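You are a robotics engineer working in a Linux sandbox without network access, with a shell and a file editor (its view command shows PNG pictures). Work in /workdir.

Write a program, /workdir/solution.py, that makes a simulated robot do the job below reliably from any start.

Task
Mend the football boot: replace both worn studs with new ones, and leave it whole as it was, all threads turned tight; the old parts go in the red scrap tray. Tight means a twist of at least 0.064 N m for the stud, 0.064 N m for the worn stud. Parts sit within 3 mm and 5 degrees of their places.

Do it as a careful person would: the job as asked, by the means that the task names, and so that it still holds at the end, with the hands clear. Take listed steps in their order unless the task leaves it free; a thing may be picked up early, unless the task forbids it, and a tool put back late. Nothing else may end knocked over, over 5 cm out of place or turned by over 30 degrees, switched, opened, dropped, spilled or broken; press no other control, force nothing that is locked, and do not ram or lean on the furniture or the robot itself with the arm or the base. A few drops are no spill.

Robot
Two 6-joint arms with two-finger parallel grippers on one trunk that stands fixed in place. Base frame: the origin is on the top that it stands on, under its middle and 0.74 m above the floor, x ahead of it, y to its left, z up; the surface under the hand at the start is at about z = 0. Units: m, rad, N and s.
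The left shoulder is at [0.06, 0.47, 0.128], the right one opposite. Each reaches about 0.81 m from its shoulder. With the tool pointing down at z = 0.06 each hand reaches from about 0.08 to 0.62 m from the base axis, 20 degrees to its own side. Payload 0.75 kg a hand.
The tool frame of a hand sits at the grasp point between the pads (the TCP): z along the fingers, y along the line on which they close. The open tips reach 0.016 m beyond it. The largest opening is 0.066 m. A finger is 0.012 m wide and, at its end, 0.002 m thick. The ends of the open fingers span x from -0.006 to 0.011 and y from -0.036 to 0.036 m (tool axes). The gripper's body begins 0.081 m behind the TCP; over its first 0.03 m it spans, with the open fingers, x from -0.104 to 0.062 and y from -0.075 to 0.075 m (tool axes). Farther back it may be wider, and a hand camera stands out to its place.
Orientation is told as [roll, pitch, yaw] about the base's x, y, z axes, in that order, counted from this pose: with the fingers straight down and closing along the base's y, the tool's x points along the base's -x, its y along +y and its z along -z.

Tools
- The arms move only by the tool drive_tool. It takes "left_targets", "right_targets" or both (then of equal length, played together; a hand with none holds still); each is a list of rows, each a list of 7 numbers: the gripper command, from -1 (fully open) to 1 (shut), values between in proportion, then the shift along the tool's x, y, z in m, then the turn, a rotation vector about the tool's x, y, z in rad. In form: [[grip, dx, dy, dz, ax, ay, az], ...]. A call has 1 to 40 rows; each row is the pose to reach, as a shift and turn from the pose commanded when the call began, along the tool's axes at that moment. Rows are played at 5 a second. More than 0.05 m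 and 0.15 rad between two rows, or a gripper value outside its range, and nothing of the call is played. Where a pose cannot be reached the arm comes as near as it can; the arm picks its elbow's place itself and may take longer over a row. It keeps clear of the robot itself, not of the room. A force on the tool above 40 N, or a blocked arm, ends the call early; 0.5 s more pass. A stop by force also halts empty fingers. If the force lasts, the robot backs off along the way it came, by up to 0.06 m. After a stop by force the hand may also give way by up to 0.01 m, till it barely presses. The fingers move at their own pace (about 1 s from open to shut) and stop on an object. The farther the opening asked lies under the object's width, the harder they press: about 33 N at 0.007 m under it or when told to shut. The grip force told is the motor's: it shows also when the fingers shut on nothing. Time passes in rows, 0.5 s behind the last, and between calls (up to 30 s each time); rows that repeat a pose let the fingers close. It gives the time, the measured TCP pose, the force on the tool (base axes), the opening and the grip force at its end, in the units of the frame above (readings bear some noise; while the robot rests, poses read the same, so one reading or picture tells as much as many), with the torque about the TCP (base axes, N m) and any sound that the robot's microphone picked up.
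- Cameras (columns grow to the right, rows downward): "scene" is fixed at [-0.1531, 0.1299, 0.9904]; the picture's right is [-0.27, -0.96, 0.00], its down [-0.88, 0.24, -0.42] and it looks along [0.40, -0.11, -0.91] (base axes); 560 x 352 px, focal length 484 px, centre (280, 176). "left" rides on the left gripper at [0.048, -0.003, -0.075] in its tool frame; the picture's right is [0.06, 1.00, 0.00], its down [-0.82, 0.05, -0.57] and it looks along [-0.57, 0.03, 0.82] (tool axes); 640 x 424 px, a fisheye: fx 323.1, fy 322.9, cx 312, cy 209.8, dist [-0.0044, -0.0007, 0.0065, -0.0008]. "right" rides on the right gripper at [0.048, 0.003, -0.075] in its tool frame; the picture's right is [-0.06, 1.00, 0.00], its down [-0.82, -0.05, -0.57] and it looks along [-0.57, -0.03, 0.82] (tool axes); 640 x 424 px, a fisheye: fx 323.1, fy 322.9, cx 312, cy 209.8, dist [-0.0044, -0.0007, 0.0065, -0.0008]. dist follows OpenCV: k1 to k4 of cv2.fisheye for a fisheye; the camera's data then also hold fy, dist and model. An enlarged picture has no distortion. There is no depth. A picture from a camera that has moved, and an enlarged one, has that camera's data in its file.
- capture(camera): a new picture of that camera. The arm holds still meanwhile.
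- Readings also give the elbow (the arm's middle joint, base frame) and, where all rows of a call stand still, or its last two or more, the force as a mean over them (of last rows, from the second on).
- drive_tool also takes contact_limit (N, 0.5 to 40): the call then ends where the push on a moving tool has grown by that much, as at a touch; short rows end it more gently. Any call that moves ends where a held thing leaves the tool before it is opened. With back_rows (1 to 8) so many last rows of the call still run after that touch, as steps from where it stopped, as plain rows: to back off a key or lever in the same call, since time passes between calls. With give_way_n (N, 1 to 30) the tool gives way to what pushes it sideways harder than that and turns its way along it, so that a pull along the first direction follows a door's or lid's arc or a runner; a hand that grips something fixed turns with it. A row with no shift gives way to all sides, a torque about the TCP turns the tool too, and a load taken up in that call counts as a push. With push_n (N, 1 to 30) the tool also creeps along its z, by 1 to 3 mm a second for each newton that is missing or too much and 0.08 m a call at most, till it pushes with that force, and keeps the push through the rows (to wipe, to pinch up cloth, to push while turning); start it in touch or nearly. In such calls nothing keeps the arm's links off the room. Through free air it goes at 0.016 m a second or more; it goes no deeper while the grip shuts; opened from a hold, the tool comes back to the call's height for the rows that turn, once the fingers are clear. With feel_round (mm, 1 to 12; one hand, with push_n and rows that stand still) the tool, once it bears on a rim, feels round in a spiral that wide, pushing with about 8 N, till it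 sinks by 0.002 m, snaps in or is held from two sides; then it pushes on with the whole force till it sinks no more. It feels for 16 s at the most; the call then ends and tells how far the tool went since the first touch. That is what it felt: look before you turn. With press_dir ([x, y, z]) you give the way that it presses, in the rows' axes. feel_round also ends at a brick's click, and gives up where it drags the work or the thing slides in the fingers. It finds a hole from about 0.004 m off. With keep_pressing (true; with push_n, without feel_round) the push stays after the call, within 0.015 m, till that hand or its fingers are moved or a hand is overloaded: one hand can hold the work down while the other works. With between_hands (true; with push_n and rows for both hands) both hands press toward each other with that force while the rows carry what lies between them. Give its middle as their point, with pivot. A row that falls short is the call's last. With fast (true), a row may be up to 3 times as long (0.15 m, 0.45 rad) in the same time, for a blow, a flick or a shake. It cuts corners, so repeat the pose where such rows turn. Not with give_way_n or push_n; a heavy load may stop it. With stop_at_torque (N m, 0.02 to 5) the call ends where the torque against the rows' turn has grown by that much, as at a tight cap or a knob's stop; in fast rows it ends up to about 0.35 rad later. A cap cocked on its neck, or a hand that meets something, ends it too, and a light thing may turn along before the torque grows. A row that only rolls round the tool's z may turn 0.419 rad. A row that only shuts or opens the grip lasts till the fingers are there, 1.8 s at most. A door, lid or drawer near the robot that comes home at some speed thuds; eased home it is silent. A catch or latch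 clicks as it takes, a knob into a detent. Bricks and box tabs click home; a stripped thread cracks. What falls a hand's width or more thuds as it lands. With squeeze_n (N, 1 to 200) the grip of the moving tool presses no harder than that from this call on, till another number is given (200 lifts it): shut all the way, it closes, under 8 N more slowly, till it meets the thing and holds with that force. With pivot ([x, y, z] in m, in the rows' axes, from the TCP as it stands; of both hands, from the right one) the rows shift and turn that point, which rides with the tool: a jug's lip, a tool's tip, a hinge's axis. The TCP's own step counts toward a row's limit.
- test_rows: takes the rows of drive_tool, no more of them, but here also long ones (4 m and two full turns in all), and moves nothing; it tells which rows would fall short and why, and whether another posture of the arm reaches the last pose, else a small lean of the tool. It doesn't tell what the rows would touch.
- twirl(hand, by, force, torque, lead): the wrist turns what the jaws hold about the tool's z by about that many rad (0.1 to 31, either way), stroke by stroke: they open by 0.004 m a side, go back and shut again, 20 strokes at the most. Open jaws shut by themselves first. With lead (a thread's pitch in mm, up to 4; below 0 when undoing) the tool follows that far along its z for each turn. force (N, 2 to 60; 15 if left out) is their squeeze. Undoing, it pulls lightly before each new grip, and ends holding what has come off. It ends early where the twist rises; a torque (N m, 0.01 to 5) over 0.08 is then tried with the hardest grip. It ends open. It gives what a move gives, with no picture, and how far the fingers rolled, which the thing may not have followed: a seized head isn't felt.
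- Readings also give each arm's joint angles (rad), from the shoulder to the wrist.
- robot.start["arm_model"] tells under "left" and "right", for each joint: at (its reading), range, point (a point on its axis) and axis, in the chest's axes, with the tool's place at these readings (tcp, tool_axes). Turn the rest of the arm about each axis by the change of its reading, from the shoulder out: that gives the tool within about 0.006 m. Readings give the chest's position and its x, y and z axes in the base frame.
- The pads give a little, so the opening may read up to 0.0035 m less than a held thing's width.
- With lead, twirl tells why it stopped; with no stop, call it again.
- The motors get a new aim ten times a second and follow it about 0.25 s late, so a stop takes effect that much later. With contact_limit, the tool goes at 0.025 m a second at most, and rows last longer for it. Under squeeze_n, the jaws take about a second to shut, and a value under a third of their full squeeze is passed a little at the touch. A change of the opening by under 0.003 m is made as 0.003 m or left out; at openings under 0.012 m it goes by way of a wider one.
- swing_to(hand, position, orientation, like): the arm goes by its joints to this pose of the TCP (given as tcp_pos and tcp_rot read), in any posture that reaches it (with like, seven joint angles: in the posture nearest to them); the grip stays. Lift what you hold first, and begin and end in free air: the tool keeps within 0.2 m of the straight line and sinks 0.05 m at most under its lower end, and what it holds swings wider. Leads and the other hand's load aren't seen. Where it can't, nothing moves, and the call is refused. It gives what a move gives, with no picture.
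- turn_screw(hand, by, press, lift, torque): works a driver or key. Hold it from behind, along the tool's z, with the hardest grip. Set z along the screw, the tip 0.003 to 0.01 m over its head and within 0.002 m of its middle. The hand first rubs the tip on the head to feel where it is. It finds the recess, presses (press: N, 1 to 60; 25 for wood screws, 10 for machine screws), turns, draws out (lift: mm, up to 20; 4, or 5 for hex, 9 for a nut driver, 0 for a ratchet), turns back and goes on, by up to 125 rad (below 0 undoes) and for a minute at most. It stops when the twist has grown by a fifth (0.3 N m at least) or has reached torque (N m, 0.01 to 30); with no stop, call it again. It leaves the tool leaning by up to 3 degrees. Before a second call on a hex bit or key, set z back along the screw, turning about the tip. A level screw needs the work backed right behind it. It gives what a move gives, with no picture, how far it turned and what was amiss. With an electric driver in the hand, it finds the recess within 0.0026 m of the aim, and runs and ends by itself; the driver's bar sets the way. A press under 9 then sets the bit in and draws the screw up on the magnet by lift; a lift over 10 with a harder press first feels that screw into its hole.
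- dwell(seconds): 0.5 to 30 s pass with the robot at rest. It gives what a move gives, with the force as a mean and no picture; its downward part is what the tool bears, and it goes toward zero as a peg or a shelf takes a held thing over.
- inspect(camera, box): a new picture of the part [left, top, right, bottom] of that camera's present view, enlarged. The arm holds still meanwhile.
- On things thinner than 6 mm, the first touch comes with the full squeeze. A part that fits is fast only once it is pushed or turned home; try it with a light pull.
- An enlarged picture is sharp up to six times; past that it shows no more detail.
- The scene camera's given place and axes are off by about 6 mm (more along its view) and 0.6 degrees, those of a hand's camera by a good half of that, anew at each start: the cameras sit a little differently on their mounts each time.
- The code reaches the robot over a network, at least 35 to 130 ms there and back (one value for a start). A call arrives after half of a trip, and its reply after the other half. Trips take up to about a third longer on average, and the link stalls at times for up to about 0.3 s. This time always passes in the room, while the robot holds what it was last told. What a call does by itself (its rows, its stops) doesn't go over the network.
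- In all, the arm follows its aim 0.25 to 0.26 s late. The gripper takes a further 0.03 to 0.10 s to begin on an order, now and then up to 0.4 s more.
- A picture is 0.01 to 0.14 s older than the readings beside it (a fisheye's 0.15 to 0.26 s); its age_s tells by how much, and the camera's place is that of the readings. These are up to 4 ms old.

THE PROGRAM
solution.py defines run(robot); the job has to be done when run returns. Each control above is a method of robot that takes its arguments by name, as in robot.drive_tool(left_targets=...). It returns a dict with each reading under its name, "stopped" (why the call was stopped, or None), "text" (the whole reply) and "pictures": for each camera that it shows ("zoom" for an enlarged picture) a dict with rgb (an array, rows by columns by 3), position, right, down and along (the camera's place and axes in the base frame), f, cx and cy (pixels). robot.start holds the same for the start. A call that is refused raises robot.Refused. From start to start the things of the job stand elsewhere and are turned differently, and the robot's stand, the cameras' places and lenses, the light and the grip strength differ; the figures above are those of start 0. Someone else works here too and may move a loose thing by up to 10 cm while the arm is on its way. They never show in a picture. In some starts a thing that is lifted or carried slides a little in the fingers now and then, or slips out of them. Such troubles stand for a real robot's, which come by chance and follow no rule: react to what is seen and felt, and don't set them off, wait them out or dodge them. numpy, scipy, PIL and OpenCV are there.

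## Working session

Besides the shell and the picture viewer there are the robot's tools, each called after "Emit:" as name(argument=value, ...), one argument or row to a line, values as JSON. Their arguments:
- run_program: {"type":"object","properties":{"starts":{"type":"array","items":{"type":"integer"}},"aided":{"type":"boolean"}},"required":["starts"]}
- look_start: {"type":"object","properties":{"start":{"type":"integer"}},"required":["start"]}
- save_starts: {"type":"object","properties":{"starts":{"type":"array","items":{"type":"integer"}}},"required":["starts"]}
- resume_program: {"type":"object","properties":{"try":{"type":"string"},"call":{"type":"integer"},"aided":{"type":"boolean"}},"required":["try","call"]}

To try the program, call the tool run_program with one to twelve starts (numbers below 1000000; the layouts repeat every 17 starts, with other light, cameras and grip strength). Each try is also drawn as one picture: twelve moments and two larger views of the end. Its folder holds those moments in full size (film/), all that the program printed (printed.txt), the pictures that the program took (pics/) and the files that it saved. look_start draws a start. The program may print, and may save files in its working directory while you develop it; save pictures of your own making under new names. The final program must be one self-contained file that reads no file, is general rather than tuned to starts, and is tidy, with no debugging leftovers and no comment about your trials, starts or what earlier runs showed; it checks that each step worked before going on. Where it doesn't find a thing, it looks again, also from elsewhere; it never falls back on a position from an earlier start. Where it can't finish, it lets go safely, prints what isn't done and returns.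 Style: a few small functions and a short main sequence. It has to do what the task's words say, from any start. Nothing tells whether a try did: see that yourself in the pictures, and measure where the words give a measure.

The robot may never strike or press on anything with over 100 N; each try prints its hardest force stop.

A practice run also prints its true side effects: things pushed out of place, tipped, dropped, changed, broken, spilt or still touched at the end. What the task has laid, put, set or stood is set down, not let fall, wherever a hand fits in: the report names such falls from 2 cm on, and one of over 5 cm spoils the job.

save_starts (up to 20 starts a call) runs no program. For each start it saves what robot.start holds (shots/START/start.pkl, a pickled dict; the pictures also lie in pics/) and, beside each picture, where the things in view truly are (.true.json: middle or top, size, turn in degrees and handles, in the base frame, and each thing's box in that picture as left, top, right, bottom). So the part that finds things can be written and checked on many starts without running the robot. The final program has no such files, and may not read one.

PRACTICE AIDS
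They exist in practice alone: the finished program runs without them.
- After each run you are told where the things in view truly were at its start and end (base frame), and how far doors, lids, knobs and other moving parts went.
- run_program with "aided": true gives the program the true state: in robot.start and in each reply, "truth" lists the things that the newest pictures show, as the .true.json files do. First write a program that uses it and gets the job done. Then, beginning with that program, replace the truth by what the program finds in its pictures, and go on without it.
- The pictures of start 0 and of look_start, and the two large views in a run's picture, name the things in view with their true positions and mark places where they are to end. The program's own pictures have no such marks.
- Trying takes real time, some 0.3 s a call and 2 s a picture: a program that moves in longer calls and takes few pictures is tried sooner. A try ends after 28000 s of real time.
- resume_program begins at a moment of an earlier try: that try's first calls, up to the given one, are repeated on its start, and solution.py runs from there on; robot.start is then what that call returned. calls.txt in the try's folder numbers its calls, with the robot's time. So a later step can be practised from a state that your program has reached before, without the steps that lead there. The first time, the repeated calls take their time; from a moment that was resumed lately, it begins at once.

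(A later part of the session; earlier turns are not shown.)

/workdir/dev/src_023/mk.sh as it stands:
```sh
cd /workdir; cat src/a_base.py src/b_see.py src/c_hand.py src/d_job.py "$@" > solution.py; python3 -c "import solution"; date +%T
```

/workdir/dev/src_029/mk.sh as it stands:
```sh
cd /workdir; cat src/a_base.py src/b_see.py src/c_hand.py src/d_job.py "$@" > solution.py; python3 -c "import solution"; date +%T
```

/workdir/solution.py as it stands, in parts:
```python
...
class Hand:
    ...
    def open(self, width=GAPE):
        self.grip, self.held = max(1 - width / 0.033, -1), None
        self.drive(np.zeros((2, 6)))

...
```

```bash
cd /workdir && cat src/d_job.py src/z_dbg.py
```

```text
# ---------------------------------------------------------------- the job

class Job:
    def __init__(self, robot):
        self.robot = robot
        self.left, self.right = self.hands = Hand(robot, "left"), Hand(robot, "right")
        self.boot = self.tray = self.block = None
        self.worn = []  # the sockets that have to be mended
        self.scrapped = []  # where the worn studs lie in the tray

    def park(self):
        self.left.park()
        self.right.park()

    # ------------------------------------------------------------ looking

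    def search(self, finder, name):
        """Looks for a thing with the scene camera, then with the hands' from several places."""
        self.park()
        found = finder(View(self.robot.capture(camera="scene")["pictures"]["scene"]))
        for ahead, aside in ((0.3, 0.45), (0.27, 0.1), (0.37, 0.6), (0.17, 0.3)):
            for hand in self.hands:
                if found is None:
                    hand.go(pose([ahead, aside * hand.shoulder[1], 0.3], np.pi * Y))
                    found = finder(hand.view())
                    hand.park()
        if found is None:
            raise Trouble(f"{name} can't be seen")
        return found

    def visit(self, hand, finder, name, frame=None):
        """Brings a hand's camera over a thing on the table. Gives its frame and the picture."""
        for _ in range(4):
            expected = self.search(finder, name) if frame is None else frame
            view = hand.overlook(expected, 0.19)
            frame = finder(view)
            if frame is not None and norm(origin(frame) - origin(expected)) < 0.035:
                return frame, view
        raise Trouble(f"the {hand.side} hand can't make out {name}")

    def survey_boot(self, hand):
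        """Takes a hand's look at the whole sole, wherever the boot has got to.
        Tells what stands in each socket."""
        (self.left if hand is self.right else self.right).park()
        for _ in range(3):
            view = hand.overlook(self.boot @ pose([0.03, 0, SOLE]), 0.14)
            for guess in (self.boot, find_boot(view)):
                if guess is not None:
                    boot, bosses = fit_boot(view, seek_boot(view, guess, 0.05), 10)
                    if bosses >= 5:
                        self.boot = hand.level(boot)
                        return studs_on(view, boot)
            self.boot = self.search(find_boot, "the boot")
        raise Trouble(f"the {hand.side} hand can't make out the boot")

    def track_boot(self, hand, roughly=False):
        """Keeps the boot's frame true for a hand that is close above it."""
        view = hand.view()
        guess = seek_boot(view, self.boot, 0.012) if roughly else self.boot
        boot, bosses = fit_boot(view, guess, 40 if roughly else 300)
        if bosses == 0:
            raise Trouble(f"the {hand.side} hand lost sight of the boot")
        self.boot = hand.level(boot)

    def measure_seat(self, hand, index, seat, top):
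        """Corrects the seat of the stud at a socket. The picture tells best on which line of sight
        it lies: there it stands either on the socket's axis or, on its shank, beside it."""
        guesses = pose(SOCKETS[index] + grid([0], [0], [0.0005, 0.0025, 0.0045]), heading(seat) * Z)
        stud = inv(self.boot) @ hand.measure(self.boot @ guesses, top, 0.0025)
        seen = origin(stud) - SOCKETS[index]
        sight = unit(origin(inv(self.boot) @ pose(hand.eye)) - origin(stud))
        to_axis = -(seen[:2] @ sight[:2]) / (sight[:2] @ sight[:2])
        to_top = (SHANK - seen[2]) / sight[2]
        inside, beside = (pose(origin(stud) + depth * sight, heading(stud) * Z) for depth in (to_axis, to_top))
        if astray(inside, index) or abs(to_top) + 0.0005 < abs(to_axis):
            if abs(to_top) > 0.003 or leaning(stud) > 0.15:
                raise Trouble("the stud stands askew")
            return beside
        return pose(SOCKETS[index] + raised(inside) * Z, heading(stud) * Z)

    def tray_gained(self):
        """Tells whether the tray holds more studs than it was known to."""
        self.tray, view = self.visit(self.left, find_tray, "the tray", self.tray)
        before, self.scrapped = self.scrapped, max(self.scrapped, studs_in(view, self.tray), key=len)
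        return len(self.scrapped) > len(before)

    def find_fallen(self, hand, top):
        """The frame of a stud of this kind that has fallen on the table."""
        others = []

        def finder(view):
            spots = [spot for spot in studs_fallen(view, top)
                     if self.face(hand, spot, [grasp(TILTS[1])], FACE / 2)[1] > -0.03
                     and all(norm(origin(spot) - other) > 0.03 for other in others)]
            return min(spots, key=lambda spot: norm(origin(spot) - origin(hand.pose)), default=None)

        for _ in range(3):
            spot = self.visit(hand, finder, "the fallen stud")[0]
            with suppress(Trouble):
                return hand.measure(spot @ RESTS, top, 0.006)
            others.append(origin(spot))
        raise Trouble("the fallen stud can't be found")

    def find_new(self):
        """The frame of a new stud: one on the block if there is any, else one that has fallen."""
        self.block, view = self.visit(self.right, find_block, "the block")
        for spot in studs_at(view, self.block):
            with suppress(Trouble):
                return self.right.measure(spot @ RESTS, NEW, 0.006)
        return self.find_fallen(self.right, NEW)

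    # ------------------------------------------------------------ choosing poses

    def comfort(self, hand, goals, floor):
        """Rates tool poses by the least room that is left: to the boot, to the trunk, to the things
        on the table, under the fingertips and in reach."""
        points = placed(goals, GRIPPER).reshape(-1, 3)
        along, across, up = placed(inv(self.boot), points).T
        beside = np.hypot(np.maximum(np.abs(along) - BOOT_SPINE, 0), across) - BOOT_RADIUS
        room = min(np.maximum(beside, up - SOLE - NEW).min(), norm(points[:, :2], axis=1).min() - 0.03,
                   up.min() - 0.035, 20 * (placed(goals, FINGERTIPS)[..., 2].min() - floor - 0.001),
                   0.02, *map(hand.slack, goals))
        swivel = max(abs(hand.swivel(goal)) for goal in goals)
        return room - 0.004 * swivel - (swivel > 2.8) - 0.01 * norm(goals[:, :2, 2], axis=1).max()

    def face(self, hand, stud, tools, step=FACE):
        """The spin of a stud's frame, in steps, that best suits these tool poses in it, and its rating."""
        floor = (stud @ pose(MIDDLE))[2, 3] - 0.008
        spins = pose(turn=grid([0], [0], np.arange(0, 2 * np.pi, step)))
        scores = [self.comfort(hand, stud @ spin @ tools, floor) for spin in spins]
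        return spins[np.argmax(scores)], max(scores)

    # ------------------------------------------------------------ working at a socket

    def straddle(self, hand, index, top, tools):
        """Brings the open fingers round the stud at a socket, as the first of these tool poses.
        Gives the stud's seat."""
        seat = mouth(index)
        hand.open()
        for gap in (0.04, 0.022):
            seat = seat @ self.face(hand, self.boot @ seat, tools)[0]
            hand.go(moved(self.boot @ seat @ tools[0], gap * Z))
            self.track_boot(hand, roughly=True)
            seat = self.measure_seat(hand, index, seat, top)
        for gap in (0.018, 0.003):
            hand.settle(moved(self.boot @ seat @ tools[0], gap * Z), 0.0015)
            self.track_boot(hand)
        return seat

    def begin_turning(self, index, top, turn):
        """Brings the hand that is best placed round a stud. Gives the hand and the stud's seat."""
        tools = [pose(turn=-share * turn * Z) @ grasp() for share in np.linspace(0, 1, 5)]

        def rating(hand):
            socket = self.boot @ mouth(index)
            return self.face(hand, socket, tools)[1] - 0.1 * norm(origin(socket) - hand.shoulder)

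        hand = max(self.hands, key=rating)
        studs = self.survey_boot(hand)
        if rating(hand) < max(map(rating, self.hands)) - 0.005:
            hand = max(self.hands, key=rating)
            studs = self.survey_boot(hand)
        if studs[index] != top:
            raise Trouble("the stud isn't in its socket")
        return hand, self.straddle(hand, index, top, tools)

    def stroke(self, hand, seat, turn, force, **options):
        """Turns a stud (clockwise if turn is above 0) and comes back for a new grip. Near the
        thread's mouth it presses the stud in lightly. Tells whether the twist stopped it."""
        start = self.boot @ seat @ moved(grasp(), 0.0005 * Z)
        hand.settle(start, 0.001)
        hand.shut(force)
        if raised(seat) > 0.003:
            options["push_n"] = 2
        stopped = hand.roll(turn, **options)
        hand.open()
        hand.roll(turn_between(hand.pose, start) @ start[:3, 2])
        return "torque grew" in stopped

    def loosen(self, index):
        """Unscrews a worn stud till it stands free on its socket. It is seen to rise most of the way;
        the last turns are counted."""
        hand, seat = self.begin_turning(index, WORN, -STROKE)
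        nearly, undone = SHANK - 0.0012, 0
        for _ in range(24):
            undone = raised(seat) if raised(seat) < nearly else max(undone, nearly)
            if undone > SHANK + PITCH / 2 or astray(seat, index):
                return hand.withdraw()
            for _ in range(3 if undone < nearly - 0.0005 else 1):
                self.stroke(hand, seat, -STROKE, 25 if undone < 2 * PITCH else 12)
                seat = moved(seat, min(PITCH / 3, SHANK - raised(seat)) * Z)
                undone += PITCH / 3
            self.track_boot(hand)
            seat = self.measure_seat(hand, index, seat, WORN)
        raise Trouble("the worn stud doesn't come undone")

    def tighten(self, index):
        """Screws in the new stud that stands on a socket, till a firm twist turns it no further."""
        hand, seat = self.begin_turning(index, NEW, STROKE)
        stopped = False
        for _ in range(14):
            if astray(seat, index):
                hand.withdraw()
                self.unseat(self.right, index, NEW)
                raise Trouble("the new stud has missed its socket")
            before, snug = seat, stopped and raised(seat) < 0.0012
            if snug:
                stopped = self.stroke(hand, seat, STROKE, 25, rate=0.07, stop_at_torque=0.13)
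            for _ in range(0 if snug else 3):
                stopped = self.stroke(hand, seat, STROKE, 12, stop_at_torque=0.08)
                seat = moved(seat, -min(PITCH / 3, raised(seat)) * Z)
                if stopped:
                    break
            self.track_boot(hand)
            seat = self.measure_seat(hand, index, seat, NEW)
            if snug and stopped and abs(wrap(heading(seat) - heading(before), FACE)) < 0.1:
                return hand.withdraw()
        raise Trouble("the new stud doesn't come tight")

    # ------------------------------------------------------------ carrying studs

    def unseat(self, hand, index, top):
        """Takes a loose stud off a socket, making sure that the boot doesn't come along."""
        self.survey_boot(hand)
        tool = max(map(grasp, TILTS), key=lambda tool: self.face(hand, self.boot @ mouth(index), [tool])[1])
        seat = self.straddle(hand, index, top, [tool])
        held, rise = hand.pick(self.boot @ seat, tool), hand.rise
        self.track_boot(hand)
        if hand.rise < rise - 0.0012:
            raise Trouble("the stud still hangs in its thread")
        hand.held = held

    def pick_up(self, hand, stud, top, socket=None):
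        """Picks up a loose stud; if a socket is given and the stud allows, with a grip that suits it."""
        upright, lying, choices = leaning(stud) < 0.3, leaning(stud) > 1.2, []
        for tool in map(grasp, SIDEWAYS if lying else TILTS):
            spin, here = self.face(hand, stud, [tool, tool @ pose(-0.05 * Z)], FACE if upright else FACE / 12)
            there = here if lying or socket is None else self.face(hand, socket, [tool], FACE / 2)[1]
            choices.append((min(here, there) + 0.1 * (here + there), here, stud @ spin, tool))
        _, here, stud, tool = max(choices, key=lambda choice: choice[0])
        if here < -0.04:
            raise Trouble("the hand has no room to get at the stud")
        hand.open()
        hand.go(stud @ tool @ pose(-0.06 * Z))
        for gap, reach in ((0.045, 0.011), (0.022, 0.004), (0.004, 0.003)):
            hand.settle(stud @ tool @ pose(-gap * Z), gap / 20 + 0.001)
            seen = hand.measure(stud @ pose(turn=grid([-0.07, 0, 0.07], [-0.07, 0, 0.07], [0])), top, reach)
            stud = seen if upright else seen @ pose(turn=heading(inv(seen) @ stud) * Z)
        hand.held = hand.pick(stud, tool)

    def put_down(self, hand, spot, lean, is_surface=None):
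        """Sets the held stud down, leaning no more than this, on a spot that has the right colour."""
        tools = [tipped(angle) @ inv(hand.held) for angle in np.linspace(-lean, lean, 11)]
        choices = [(*self.face(hand, spot, [tool, moved(tool, 0.1 * Z)], FACE / 2), tool) for tool in tools]
        spin, _, tool = max(choices, key=lambda choice: choice[1])
        hand.go(moved(spot @ spin @ tool, 0.035 * Z))
        if is_surface and is_surface(hand.view().colours(placed(spot, circle(0.015, 0, 24)[0]))).mean() < 0.2:
            raise Trouble("the place for the stud has moved")
        hand.set_down(spot @ spin @ tool)

    def discard(self):
        """Sets the stud in the left hand down on a free part of the tray's floor."""
        self.tray = self.visit(self.left, find_tray, "the tray", self.tray)[0]
        spots = self.tray @ pose(grid([-0.018, 0.018], [0], [TRAY_FLOOR]))
        spot = max(spots, key=lambda spot: sum(norm(origin(spot) - other) for other in self.scrapped))
        self.put_down(self.left, spot, 1.75, is_red)

    def fetch(self, index):
        """Gets a new stud into the right hand, held so that it can be set on this socket.
        One that is held from the side is first stood up on the block."""
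        hand = self.right
        for _ in range(3):
            if hand.held is None:
                self.pick_up(hand, self.find_new(), NEW, self.boot @ mouth(index))
            if np.pi - leaning(hand.held) < 1:
                return
            self.block = self.visit(hand, find_block, "the block", self.block)[0]
            self.put_down(hand, self.block @ pose(BLOCK_SIZE[2] * Z), 0.78, is_brown)
        raise Trouble("the new stud doesn't stay standing")

    def insert(self, index):
        """Stands the held stud in the mouth of a socket, and lets go."""
        hand = self.right
        if self.survey_boot(hand)[index] is not None:
            raise Trouble("the socket isn't empty")
        hand.measure_held()
        seat = mouth(index) @ self.face(hand, self.boot @ mouth(index), [inv(hand.held)], FACE / 2)[0]

        def above(gap):
            return moved(self.boot @ seat @ inv(hand.held), gap * Z)

        def landed():
            self.track_boot(hand)
            hand.measure_held()
            miss = origin(inv(self.boot @ seat) @ hand.pose @ hand.held)
            return norm(miss[:2]) < 0.0009 and miss[2] < 0.001

        hand.go(above(0.035))
        self.track_boot(hand, roughly=True)
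        hand.measure_held()
        hand.settle(above(0.014), 0.002)
        self.track_boot(hand)
        for _ in range(5):
            hand.settle(above(0.006), 0.001)
            if not landed():
                hand.settle(above(0.004))
                hand.lower(above(-0.001))
            if landed():
                hand.open(0.032)
                return hand.withdraw()
            hand.nudge(moved(hand.pose, 0.008 * Z))
        raise Trouble("the new stud doesn't find its socket")

    # ------------------------------------------------------------ the steps

    def prepare(self):
        """Calibrates the hands' cameras, finds the boot and tells its worn studs by their colour."""
        for hand in self.hands:
            hand.calibrate()
        self.boot = self.search(find_boot, "the boot")
        for hand in self.hands:
            worn = [index for index, stud in enumerate(self.survey_boot(hand)) if stud == WORN]
            if len(worn) == 2:
                self.worn = worn
                return
        raise Trouble("the two worn studs can't be told from the others")

    def remove(self, index):
        """Gets the worn stud of a socket into the tray, from wherever it is by now."""
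        if self.left.held is None:
            if self.survey_boot(self.left)[index] == WORN:
                self.loosen(index)
                self.tray = self.search(find_tray, "the tray")
                self.unseat(self.left, index, WORN)
            elif self.tray_gained():
                return
            else:
                self.pick_up(self.left, self.find_fallen(self.left, WORN), WORN)
        self.discard()
        if not self.tray_gained():
            raise Trouble("the worn stud isn't in the tray")

    def renew(self, index):
        """Gets a new stud into an empty socket, and turns it tight."""
        if self.right.held is not None or self.survey_boot(self.right)[index] is None:
            self.fetch(index)
            self.insert(index)
        self.tighten(index)

    def check(self):
        """Takes a last look at the sole."""
        if self.survey_boot(self.right) != [NEW] * len(SOCKETS):
            raise Trouble("not every socket holds a good stud")

    def attempt(self, aim, step, *arguments):
        """Does a step; where it goes wrong, backs off and begins it again. If that doesn't help,
        puts down what the hands hold and tells what isn't done."""
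        troubles = (Trouble, self.robot.Refused)
        for _ in range(5):
            try:
                return step(*arguments)
            except troubles as trouble:
                reason = str(trouble)
            for hand in self.hands:
                with suppress(*troubles):
                    hand.back_off()
        print(f"Not done: {aim} ({reason})")
        for hand in self.hands:
            if hand.held is not None:
                with suppress(*troubles):
                    self.put_down(hand, pose(origin(hand.home) * [1, 0.9, 0]), 1.75)


def run(robot):
    job = Job(robot)
    job.attempt("the whole job", job.prepare)
    for index in job.worn:
        job.attempt("putting a worn stud in the tray", job.remove, index)
        job.attempt("screwing a new stud in tight", job.renew, index)
    if job.worn:
        job.attempt("leaving the boot whole", job.check)
    job.attempt("taking the hands clear", job.park)


# ======== development hooks (not part of the final program)
import pickle, time, traceback
np.set_printoptions(precision=1, suppress=True, linewidth=200)
DBG = dict(t=0, truth=None, keep=[], calls=0, quiet=0, best=0, job=None)
def _mm(x): return np.round(np.asarray(x) * 1e3, 1)
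def _fr(T): return 'None' if T is None else f"{_mm(T[:3,3])} ax{np.degrees(T[:2,2]).round(1)} yaw{np.degrees(heading(T)):.1f}"
LOG = []
def _log(*a):
    LOG.append(' '.join(map(str, (f"[{DBG['t']:.0f} #{DBG['calls']}]", *a))).replace('array', '')); open('log.txt', 'a').write(LOG[-1] + '\n')
class _Robot:
    def __init__(s, r): s.r = r; s.start = r.start; s.Refused = r.Refused
    def __getattr__(s, name):
        def call(**kw):
            try: out = getattr(s.r, name)(**kw)
            except s.r.Refused as e: _log('?? REFUSED', name, str(e)[:300]); raise
            DBG['calls'] += 1; DBG['t'] = out.get('t', DBG['t'])
            if 'left_force' in out: DBG['last'] = out
            if out.get('truth'): DBG['truth'] = out['truth']
            if out.get('pictures'): DBG['pic'] = DBG['calls']
            extra = [l for l in out['text'].split('\n') if any(k in l for k in ('sound', 'hear', 'reach', 'short', 'left the', 'clear of', 'leant', 'pressed'))]
            if out.get('stopped') or extra: _log('   !!', name, str(out.get('stopped'))[:90], extra)
            return out
        return call
def _wrap(owner, name, show, before=None):
    f = owner[name] if isinstance(owner, dict) else getattr(owner, name)
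    def g(*a, **k):
        pre = before(*a, **k) if before else None
        r = f(*a, **k); show(r, pre, *a, **k); return r
    if isinstance(owner, dict): owner[name] = g
    else: setattr(owner, name, g)
def _truth(near=None, names=('stud', 'worn stud'), r=0.035):
    return [(t['name'][0], _mm(t['centre']), t['yaw'], t['tilt']) for t in DBG['truth'] or [] if t['name'] in names and 'centre' in t and (near is None or norm(np.array(t['centre'])[:2] - near[:2]) < r)]
def _keep(tag, view, **kw):
    DBG['keep'].append(dict(tag=tag, pic=DBG['pic'], pose=view.pose, focal=view.focal, centre=view.centre, dist=view.dist, **kw))
def _F(h): return DBG['last'].get(h.side + '_force')
def _tw(h): return np.dot(DBG['last'][h.side + '_ft_torque'], h.read[:3, 2])
G = globals()
_wrap(G, 'refine', lambda r, pre, *a: DBG.update(best=max(DBG['best'], r[2].mean()) if len(a[4]) == 4 else DBG['best'], n=r[2].sum()))
_wrap(G, 'fit_boot', lambda r, pre, v, b, f: (_keep('boot', v, guess=b, firm=f, out=r[0]), DBG.update(bosses=r[1])))
_wrap(G, 'fit_stud', lambda r, pre, v, g, top, reach, hand=None: (DBG.update(fit=r), _keep('stud', v, guesses=g, reach=reach, top=top, hand=hand and hand.pose, out=r, q=DBG['best']), r is None and _log('?  stud fit failed, share %.2f reach %.4f n%d' % (DBG['best'], reach, len(g)))), lambda *a: DBG.update(best=0))
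for _n in ('find_boot', 'find_tray', 'find_block'): _wrap(G, _n, lambda r, pre, v, n=_n: (_keep(n, v, out=r), (n != 'find_boot' or r is None) and _log('  ', n, _fr(r))))
_wrap(G, 'studs_at', lambda r, pre, v, b: (_keep('spares', v, block=b), _log('   spares', [_mm(s[:2, 3]) for s in r])))
_wrap(G, 'studs_fallen', lambda r, pre, v, top: (_keep('fallen', v, top=top), _log('   fallen', [_mm(s[:2, 3]) for s in r], [t for t in _truth() if t[1][2] < 30])))
_wrap(G, 'studs_in', lambda r, pre, v, b: (_keep('scrap', v, tray=b, n=len(r)), _log('   in tray', [_mm(s[:2]) for s in r])))
_wrap(G, 'studs_on', lambda r, pre, v, b: (_keep('sockets', v, boot=b, out=r), _log('   sockets', ''.join({WORN: 'w', NEW: 'n', None: '.'}[s] for s in r))))
for _n in ('is_red', 'is_brown'): _wrap(G, _n, lambda r, pre, c, n=_n: r.shape == (24,) and _log('  ', n, 'share %.2f' % r.mean()))
_wrap(Hand, 'lower', lambda r, pre, h, goal: _log(f"   lower {DBG['calls']-pre} its err {_mm(origin(goal@h.held)-origin(h.pose@h.held))} F{_F(h)}"), lambda *a: DBG['calls'])
_wrap(Job, '__init__', lambda r, pre, s, robot: DBG.update(job=s))
_wrap(Hand, 'calibrate', lambda r, pre, h: _log(h.side, 'mount', _mm(h.mount)))
_wrap(Hand, 'level', lambda r, pre, h, fr: _log(f"   level {h.side[0]} n{DBG['n']} b{DBG['bosses']} slant{np.degrees(h.slant[:2])} rise{_mm(h.rise)} -> {_mm(r[:2,3])} {np.degrees(heading(r)):.1f} | tool in it {_fr(inv(r) @ h.pose)}"))
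_wrap(Job, 'measure_seat', lambda r, pre, j, h, i, seat, top: _log(f"   seated h{_mm(raised(r))} off{_mm((origin(r)-SOCKETS[i])[:2])} spin{np.degrees(heading(r)):.1f} q{DBG['best']:.2f} raw {_fr(inv(j.boot @ r) @ DBG['fit'])}", _truth(origin(j.boot @ r), r=0.028)))
_wrap(Hand, 'measure', lambda r, pre, h, g, top, reach: len(g) in (9, 61) and _log(f"   loose {_fr(r)} lean{np.degrees(leaning(r)):.0f} q{DBG['best']:.2f} moved{_mm(origin(r@pose(MIDDLE))-origin(g[len(g)//2]@pose(MIDDLE)))}", _truth(origin(r), r=0.028)))
_wrap(Hand, 'measure_held', lambda r, pre, h: _log(f"   held {_fr(h.held)} op{_mm(h.opening)} q{DBG['best']:.2f} in boot {_fr(inv(DBG['job'].boot) @ h.pose @ h.held)}", _truth(origin(h.pose), r=0.028)))
_wrap(Hand, 'settle', lambda r, pre, h, goal, *a: DBG['quiet'] or _log(f"   settle {DBG['calls']-pre} its err {_mm(origin(goal@pose(PADS))-origin(h.pose@pose(PADS)))} {np.degrees(turn_between(h.pose,goal))} F{_F(h)} slack{_mm(h.slack(goal))} tilt{np.degrees(np.pi-leaning(goal)):.0f}"), lambda *a: DBG['calls'])
def _nudge(r, pre, h, goal, tip=PADS):
    want, got = origin(goal @ pose(tip)) - origin(pre @ pose(tip)), origin(h.pose @ pose(tip)) - origin(pre @ pose(tip))
    if (h.held is not None and h.side == 'right') or norm(got - want) > 0.006: _log(f"      nudge want{_mm(want)} got{_mm(got)} op{_mm(h.opening)} F{_F(h)}")
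_wrap(Hand, 'nudge', _nudge, lambda h, *a: h.pose)
_wrap(Hand, 'shut', lambda r, pre, h, f: DBG.update(op=h.opening, F=_F(h), tw0=_tw(h)) or DBG['quiet'] or _log('   shut', _mm(h.opening), DBG['F']))
_wrap(Hand, 'pick', lambda r, pre, h, stud, tool: _log('   picked, lifted', _mm(origin(h.pose @ r) - origin(stud)), 'op', _mm(h.opening)))
_wrap(Hand, 'withdraw', lambda r, pre, h: _log('   withdrew', _mm(origin(h.pose) - pre)), lambda h: origin(h.pose).copy())
_wrap(Hand, 'roll', lambda r, pre, h, *a, **k: h.grip == 1 and DBG.update(tw=_tw(h), op2=h.opening, F2=_F(h)))
def _stroke(r, pre, j, h, seat, turn, force, **k):
    DBG['quiet'] = 0; _log(f"   stroke {DBG['calls']-pre} calls f{force} op{_mm(DBG['op'])}/{_mm(DBG['op2'])} twist {DBG['tw0']:.2f}/{DBG['tw']:.2f} F{DBG['F']}/{DBG['F2']} end err {_mm(origin(j.boot@seat@grasp())-origin(h.pose))}", 'STOP' * r)
_wrap(Job, 'stroke', _stroke, lambda *a, **k: DBG.update(quiet=1) or DBG['calls'])
_wrap(Hand, 'set_down', lambda r, pre, h, goal: _log('   set down', _fr(goal)))
_wrap(Hand, 'open', lambda r, pre, h, *a: pre and _log('   released at', pre), lambda h, *a: h.held is not None and f"{_fr(h.pose)} F{_F(h)} stud lean {np.degrees(leaning(h.pose @ h.held)):.0f}")
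_ALL = ('football boot', 'stud block', 'worn stud', 'red scrap tray', 'stud')
def _state(): return ' '.join(f"{n}{c.astype(int)}{y:.0f}/{t}" for n, c, y, t in _truth(names=_ALL))
_tinit = Trouble.__init__
def _ti(s, *a): _tinit(s, *a); DBG['quiet'] = 0; _log('?? TROUBLE', a, _state())
Trouble.__init__ = _ti
for _n in ('loosen', 'unseat', 'discard', 'fetch', 'insert', 'tighten'):
    _wrap(Job, _n, lambda r, pre, *a, n=_n, **k: _log('== done', n, _state()), lambda *a, n=_n, **k: _log('== begin', n))
_run = run
def run(robot):
    t0 = time.time()
    try: _run(_Robot(robot))
    except Exception: _log(traceback.format_exc()); print(traceback.format_exc()[-250:])
    finally:
        pickle.dump(DBG['keep'], open('keep.pkl', 'wb')); print('real %.0f s' % (time.time() - t0), *[l[:90] for l in LOG if '??' in l][:4], sep='\n')
```

```bash
cd /workdir && cat src/b_see.py && sh src/mk.sh && python -c "import ast;ast.parse(open('solution.py').read())" && wc -l solution.py
```

```text
# ---------------------------------------------------------------- pictures

class View:
    """A picture with the pose and lens of its camera."""

    def __init__(self, picture):
        self.rgb = np.asarray(picture["rgb"], np.float32)
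        axes = np.transpose([picture["right"], picture["down"], picture["along"]])
        self.pose = pose(picture["position"], Rotation.from_matrix(axes).as_rotvec())
        self.focal = np.array([picture["f"], picture.get("fy", picture["f"])])
        self.centre = np.array([picture["cx"], picture["cy"]]) - 0.5
        self.dist = picture["dist"] if picture.get("model") == "fisheye" else None

    def project(self, points):
        local = (points - origin(self.pose)) @ self.pose[:3, :3]
        if self.dist is None:
            scale = 1 / np.maximum(local[..., 2], 1e-6)
        else:
            radius = np.hypot(local[..., 0], local[..., 1]) + 1e-12
            angle = np.arctan2(radius, local[..., 2])
            scale = angle * np.polyval([*self.dist[::-1], 1], angle ** 2) / radius
        return local[..., :2] * scale[..., None] * self.focal + self.centre

    def colours(self, points):
        return sample(self.rgb, self.project(points))

    def edges(self, frame, points, tangents):
        """Where edges of a frame lie in the picture, and their normals there."""
        pixels = self.project(placed(frame, points))
        along = self.project(placed(frame, points + 1e-4 * tangents)) - pixels
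        return pixels, unit(along)[..., ::-1] * [-1, 1]


def blurred(image, sigma):
    return cv2.GaussianBlur(image, (0, 0), sigma)


def sample(image, pixels, border=cv2.BORDER_CONSTANT):
    rows = pixels.reshape(-1, pixels.shape[-2], 2).astype(np.float32)
    parts = [cv2.remap(image, rows[i:i + 30000], None, cv2.INTER_LINEAR, borderMode=border)
             for i in range(0, len(rows), 30000)]
    return np.concatenate(parts).reshape(pixels.shape[:-1] + image.shape[2:])


def hues(colours):
    """How much red exceeds green, and green exceeds blue, whatever the brightness."""
    red, green, blue = np.moveaxis(colours / (colours.sum(-1, keepdims=True) + 30), -1, 0)
    return red - green, green - blue


def is_brown(colours):
    orange, yellow = hues(colours)
    return (orange + yellow > 0.12) & (yellow > 0.4 * orange) & (orange > 0.3 * yellow)


def is_red(colours):
    orange, yellow = hues(colours)
    return (orange > 0.18) & (yellow < 0.25 * orange)


# ---------------------------------------------------------------- finding things roughly

CELL = 0.002
TABLE = grid(np.arange(-50, 330), np.arange(-280, 280), [0]).reshape(380, 560, 3) * CELL


def overhead(view, height):
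    """The picture redrawn from straight above, true to scale for things at this height."""
    return view.colours(TABLE + height * Z)


def ring_mean(image, inner, outer):
    steps = np.arange(-round(outer / CELL), round(outer / CELL) + 1) * CELL
    radius = np.hypot(steps, steps[:, None])
    kernel = np.float32((radius >= inner) & (radius <= outer))
    return cv2.filter2D(np.float32(image), -1, kernel / kernel.sum())


def find_boot(view):
    """The boot's frame, from the pattern of white bosses on its dark sole; None if not seen."""
    light = np.log(overhead(view, SOLE).max(2) + 15)
    spots = ring_mean(light, 0, 0.011) - np.log(ring_mean(np.exp(3 * light), 0.016, 0.02)) / 3
    spots = np.pad(np.clip(spots, -0.3, 0.7), 60)
    best, boot = 1.5, None
    for yaw in np.radians(np.arange(0, 360, 1.5)):
        cells = np.round(placed(pose(turn=yaw * Z), SOCKETS)[:, :2] / CELL).astype(int) + 60
        score = sum(spots[i:i + light.shape[0], j:j + light.shape[1]] for i, j in cells)
        if score.max() > best:
            best, boot = score.max(), pose(TABLE.reshape(-1, 3)[score.argmax()], yaw * Z)
    return boot


def studs_on(view, boot):
    """What stands in each socket: WORN, NEW or None."""
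    def ring(radius, height):
        return view.colours(placed(boot @ pose(SOCKETS), circle(radius, height, 12)[0]))

    brownness = sum(hues(ring(0.003, 0.008).mean(1)))
    worn = brownness > np.median(brownness) + 0.12
    empty = ring(0.001, 0).max(2).mean(1) < 0.6 * ring(0.0065, 0).max(2).min(1)
    return [WORN if brown else None if hole else NEW for brown, hole in zip(worn, empty)]


def find_box(mask, size):
    """The frame of the patch in a mask from above that is most like a box of this size."""
    mask = cv2.morphologyEx(np.uint8(mask), cv2.MORPH_OPEN, np.ones((3, 3)))
    best, box = 0.05, None
    for outline in cv2.findContours(mask, cv2.RETR_EXTERNAL, cv2.CHAIN_APPROX_SIMPLE)[0]:
        points = TABLE[outline[:, 0, 1], outline[:, 0, 0], :2]
        middle, sides, angle = cv2.minAreaRect(np.float32(points))
        excess = np.sort(sides)[::-1] - size[:2]
        if np.abs(excess).sum() < best and excess.min() > -0.015:
            yaw = np.radians(angle + 90 * (sides[1] > sides[0]))
            best, box = np.abs(excess).sum(), pose([*middle, 0], yaw * Z)
    return box


def find_tray(view):
    return find_box(is_red(overhead(view, 0.7 * TRAY_SIZE[2])), TRAY_SIZE)


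def find_block(view):
    return find_box(is_brown(overhead(view, BLOCK_SIZE[2])), BLOCK_SIZE)


def peaks(score, least, spacing):
    """The places of the highest scores from above, best first and no nearer than this spacing."""
    places = []
    while score.max() > least:
        best = TABLE.reshape(-1, 3)[score.argmax()]
        distance = norm(TABLE - best, axis=2)
        places.append(TABLE[(distance < spacing / 2) & (score > 0.85 * score.max())].mean(0))
        score = score * (distance > spacing)
    return places


def within(frame, size, margin):
    return (np.abs(placed(inv(frame), TABLE))[..., :2] < size[:2] / 2 - margin).all(2)


def studs_in(view, tray):
    """The places of the worn studs that lie in the tray."""
    brown = is_brown(overhead(view, TRAY_FLOOR + 0.008))
    return peaks(ring_mean(brown, 0, 0.006) * within(tray, TRAY_SIZE, 0.005), 0.55, 0.015)


def studs_at(view, block):
    """The spots on the block where new studs are."""
    image = overhead(view, BLOCK_SIZE[2] + 0.006)
    metal = ring_mean(~is_brown(image) & (image.max(2) > 40), 0, 0.009) * within(block, BLOCK_SIZE, 0.016)
    return [pose(place + BLOCK_SIZE[2] * Z) for place in peaks(metal, 0.3, 0.025)]


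def studs_fallen(view, top):
    """The spots on the bare table where something like a stud of this kind lies."""
    image = overhead(view, 0.008)
    edges = cv2.morphologyEx(np.log(image + 20), cv2.MORPH_GRADIENT, np.ones((2, 2))).max(2) > 0.15
    patches = cv2.morphologyEx(np.uint8(edges), cv2.MORPH_CLOSE, np.ones((3, 3)))
    shade, brown = image.min(2), is_brown(image)
    bare = ring_mean((shade > 0.4 * np.percentile(shade[shade > 0], 75)) & ~brown, 0.015, 0.021) > 0.8
    fitting = bare & ((ring_mean(brown, 0, 0.008) > 0.3) == (top == WORN))
    sizes, middles = cv2.connectedComponentsWithStats(patches)[2:]
    return [pose(TABLE[i, j]) for (*_, width, length, area), (j, i) in zip(sizes, middles.astype(int))
            if area > 65 and max(width, length) < 20 and fitting[i, j]]


# ---------------------------------------------------------------- measuring things closely

def refine(view, frame, outline, strength, spans, firmness):
    """Snaps a frame's outline to the picture's edges, looking as far as each span (pixels) in
    turn. Gives the frame, the outline's points, and which of them lie on an edge."""
    expected = frame
    for span in spans:
        points, tangents = outline(frame)
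        pixels, normals = view.edges(frame, points, tangents)
        steps = np.arange(-span, span + 0.1, 0.25)
        profile = strength(pixels[:, None] + steps[:, None] * normals[:, None], normals[:, None])
        peak, height = steps[profile.argmax(1), None], profile.max(1, keepdims=True)
        crest = np.maximum(profile - 0.7 * height, 0) * (np.abs(steps - peak) < 1.5) + 1e-9
        targets = pixels + normals * (crest @ steps / crest.sum(1))[:, None]
        weights = ((np.abs(peak) < span) * (height > 2) * np.sqrt(np.minimum(height / 8, 1)))[:, 0]

        def misfit(change):
            trial = moved(frame, change[:3] * 1e-3, change[3:] * 1e-2, origin(view.pose))
            gaps = ((view.project(placed(trial, points)) - targets) * normals).sum(1) * weights
            soft = span / 5 * np.sign(gaps) * np.sqrt(np.log1p((5 * gaps / span) ** 2))
            return np.r_[soft, 0.01 * change[:3], firmness * turn_between(expected, trial)]

        result = least_squares(misfit, np.zeros(6), method="lm")
        frame = moved(frame, result.x[:3] * 1e-3, result.x[3:] * 1e-2, origin(view.pose))
    return frame, points, (weights > 0) & (np.abs(result.fun[:-6]) < 0.2 * span)


def seek_boot(view, boot, turn):
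    """The frame near a rough one, and turned about this far, at which the white bosses best fit."""
    white = blurred(view.rgb.min(2), 2)
    rings = np.array([circle(0.011, -0.003, 12)[0], circle(0.017, -0.006, 12)[0]])
    points = (SOCKETS[:, None, None] + rings).reshape(-1, 3)
    spread = np.array([0.012, 0.012, 0.008, turn, turn, turn])
    random, middle, cloud = np.random.default_rng(0), np.zeros(6), np.diag(spread ** 2)
    for _ in range(8):
        tries = random.multivariate_normal(middle, cloud, 2000)
        frames = moved(boot, tries[:, :3], tries[:, 3:], origin(view.pose))
        shades = sample(white, view.project(placed(frames, points)), cv2.BORDER_REPLICATE)
        inner, outer = shades.reshape(-1, len(SOCKETS), 2, 12).mean(3).T
        score = norm(np.maximum(inner - outer, 0), axis=0) - 0.5 * ((tries / spread) ** 2).sum(1)
        best = tries[score.argsort()[-40:]]
        middle, cloud = best.mean(0), 1.3 * np.cov(best.T)
    return moved(boot, middle[:3], middle[3:], origin(view.pose))


def fit_boot(view, boot, firmness):
    """The boot's frame from the rims of its bosses, and how many bosses bear it out."""
    white = blurred(view.rgb.min(2), 0.6)
    rim, outward = circle(BOSS_RADIUS, -BOSS_HEIGHT, 72)
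    points, outward = (SOCKETS[:, None] + rim).reshape(-1, 3), np.tile(outward, (len(SOCKETS), 1))

    def outline(frame):
        sight = unit(origin(inv(frame) @ view.pose) - points)
        seen = (sight * (outward + 0.45 * Z)).sum(1) > 0.09
        return points[seen], np.cross(Z, outward[seen])

    def strength(pixels, normals):
        deep, inner, outer, far = (sample(white, pixels + k * normals) for k in (-3, -0.5, 0.5, 3))
        return np.maximum(inner - outer, 0) * (far < 0.6 * deep) * (far > 0) * (deep - far > 25)

    boot, points, matched = refine(view, boot, outline, strength, (9, 6, 4, 3, 2.5), firmness)
    counts = (norm(points[matched, None] - SOCKETS, axis=2) < 0.02).sum(0)
    return boot, int((counts >= 12).sum())


def stud_outline(eye, top):
    """Points and tangents of the edges of a stud that show from an eye in the stud's frame."""
    toward, above = unit(eye * [1, 1, 0]), unit(eye)[2]
    parts = []
    for radius, height, count, facing in ((0.0036, top, 36, -2 if above > 0.3 else -4 * above),
                                          (0.0092, 0.0018, 80, 0), (0.0092, 0, 80, min(0.5, 2 * above))):
        rim, outward = circle(radius, height, count)
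        seen = outward @ toward > facing
        parts.append((rim[seen], np.cross(Z, outward[seen])))
    spread = np.linspace(-0.4, 0.4, 6)[:, None]
    faces, corners = circle(1, 0, 12)[0].reshape(6, 2, 3).swapaxes(0, 1)
    for face, corner in zip(faces, corners):
        along = np.tile(np.cross(Z, face), (6, 1))
        for height in (0.003, 0.0115) if above > -0.4 else (0.0115,):
            if face @ toward > 0.35 or (0 < top - height < 0.005 and above > 0.3):
                parts.append((0.0065 * face + 0.0075 * spread * along + height * Z, along))
        if corner @ toward > (0.3 if above > 0.3 else -0.4):
            parts.append((0.0075 * corner + (0.00725 + 0.0085 * spread) * Z, np.tile(Z, (6, 1))))
    return [np.concatenate(part) for part in zip(*parts)]


def contrast(view, sigma):
    """A function that tells how sharply the colour changes across given normals at given pixels."""
    down, right = np.gradient(blurred(view.rgb, sigma) * sigma, axis=(0, 1))
    return lambda pixels, normals: norm(sample(right, pixels) * normals[..., :1]
                                        + sample(down, pixels) * normals[..., 1:], axis=-1)


def fit_stud(view, guesses, top, reach, hand=None):
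    """A stud's frame, from guesses at how it stands that may be this far off, and spun any way;
    None if it doesn't show clearly. If a hand holds it, only the slot between the fingers counts."""
    rough, sharp = contrast(view, 3), contrast(view, 1.3)

    def outline(frame):
        points, tangents = stud_outline(origin(inv(frame) @ view.pose), top)
        if hand is None:
            return points, tangents
        clear = np.abs(placed(inv(hand.pose) @ frame, points)[:, 1]) < 0.0055
        return points[clear], tangents[clear]

    def ranked(frames, across):
        shifts, results = grid(across, across) @ view.pose[:3, :2].T, []
        for frame in frames:
            points, tangents = outline(frame)
            pixels = view.project(placed(frame, points) + shifts[:, None])
            score = np.sqrt(rough(pixels, view.edges(frame, points, tangents)[1])).mean(1)
            crests = score * (score == cv2.dilate(score.reshape(len(across), -1), np.ones((3, 3))).ravel())
            results += [(score[k], moved(frame, shifts[k])) for k in crests.argsort()[-3:]]
        return [frame for _, frame in sorted(results, key=lambda result: -result[0])]

    best, found = 0.55, None
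    for stud in ranked(guesses, np.arange(-reach, reach, 0.0003))[:10]:
        spun = 0
        for spans in ((12, 7), (7, 4, 3, 3)):
            turned = ranked(stud @ pose(turn=grid([0], [0], np.arange(-6, 6) * FACE / 12 - spun)), [0])[0]
            spun += heading(inv(stud) @ turned)
            stud, _, matched = refine(view, turned, outline, sharp, spans, 2)
        if matched.mean() > best:
            best, found = matched.mean(), stud
    return found


def fingertip(view, side):
    """The pixels of the two inner corners of a dark fingertip in an enlarged picture of it."""
    shade = np.uint8(blurred(view.rgb.max(2), 1))
    dark = cv2.threshold(shade, 0, 1, cv2.THRESH_BINARY_INV + cv2.THRESH_OTSU)[1]
    outlines = cv2.findContours(dark, cv2.RETR_EXTERNAL, cv2.CHAIN_APPROX_NONE)[0]
    edge = max(outlines, key=cv2.contourArea)[:, 0].astype(float)
    near = edge[np.argmax(edge @ [0.6 * side, -0.8])]
    offset = (edge[edge[:, 1] < len(shade) - 2] - near) * [side, 1]
    flank = offset[(offset[:, 1] >= 0) & (offset[:, 1] < 250) & (offset[:, 0] > -130)]
    end = flank[flank[:, 1].argmax()]
    return near, near + flank[np.argmax(flank @ [end[1], -end[0]])] * [side, 1]


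17:36:54
1113 solution.py
```

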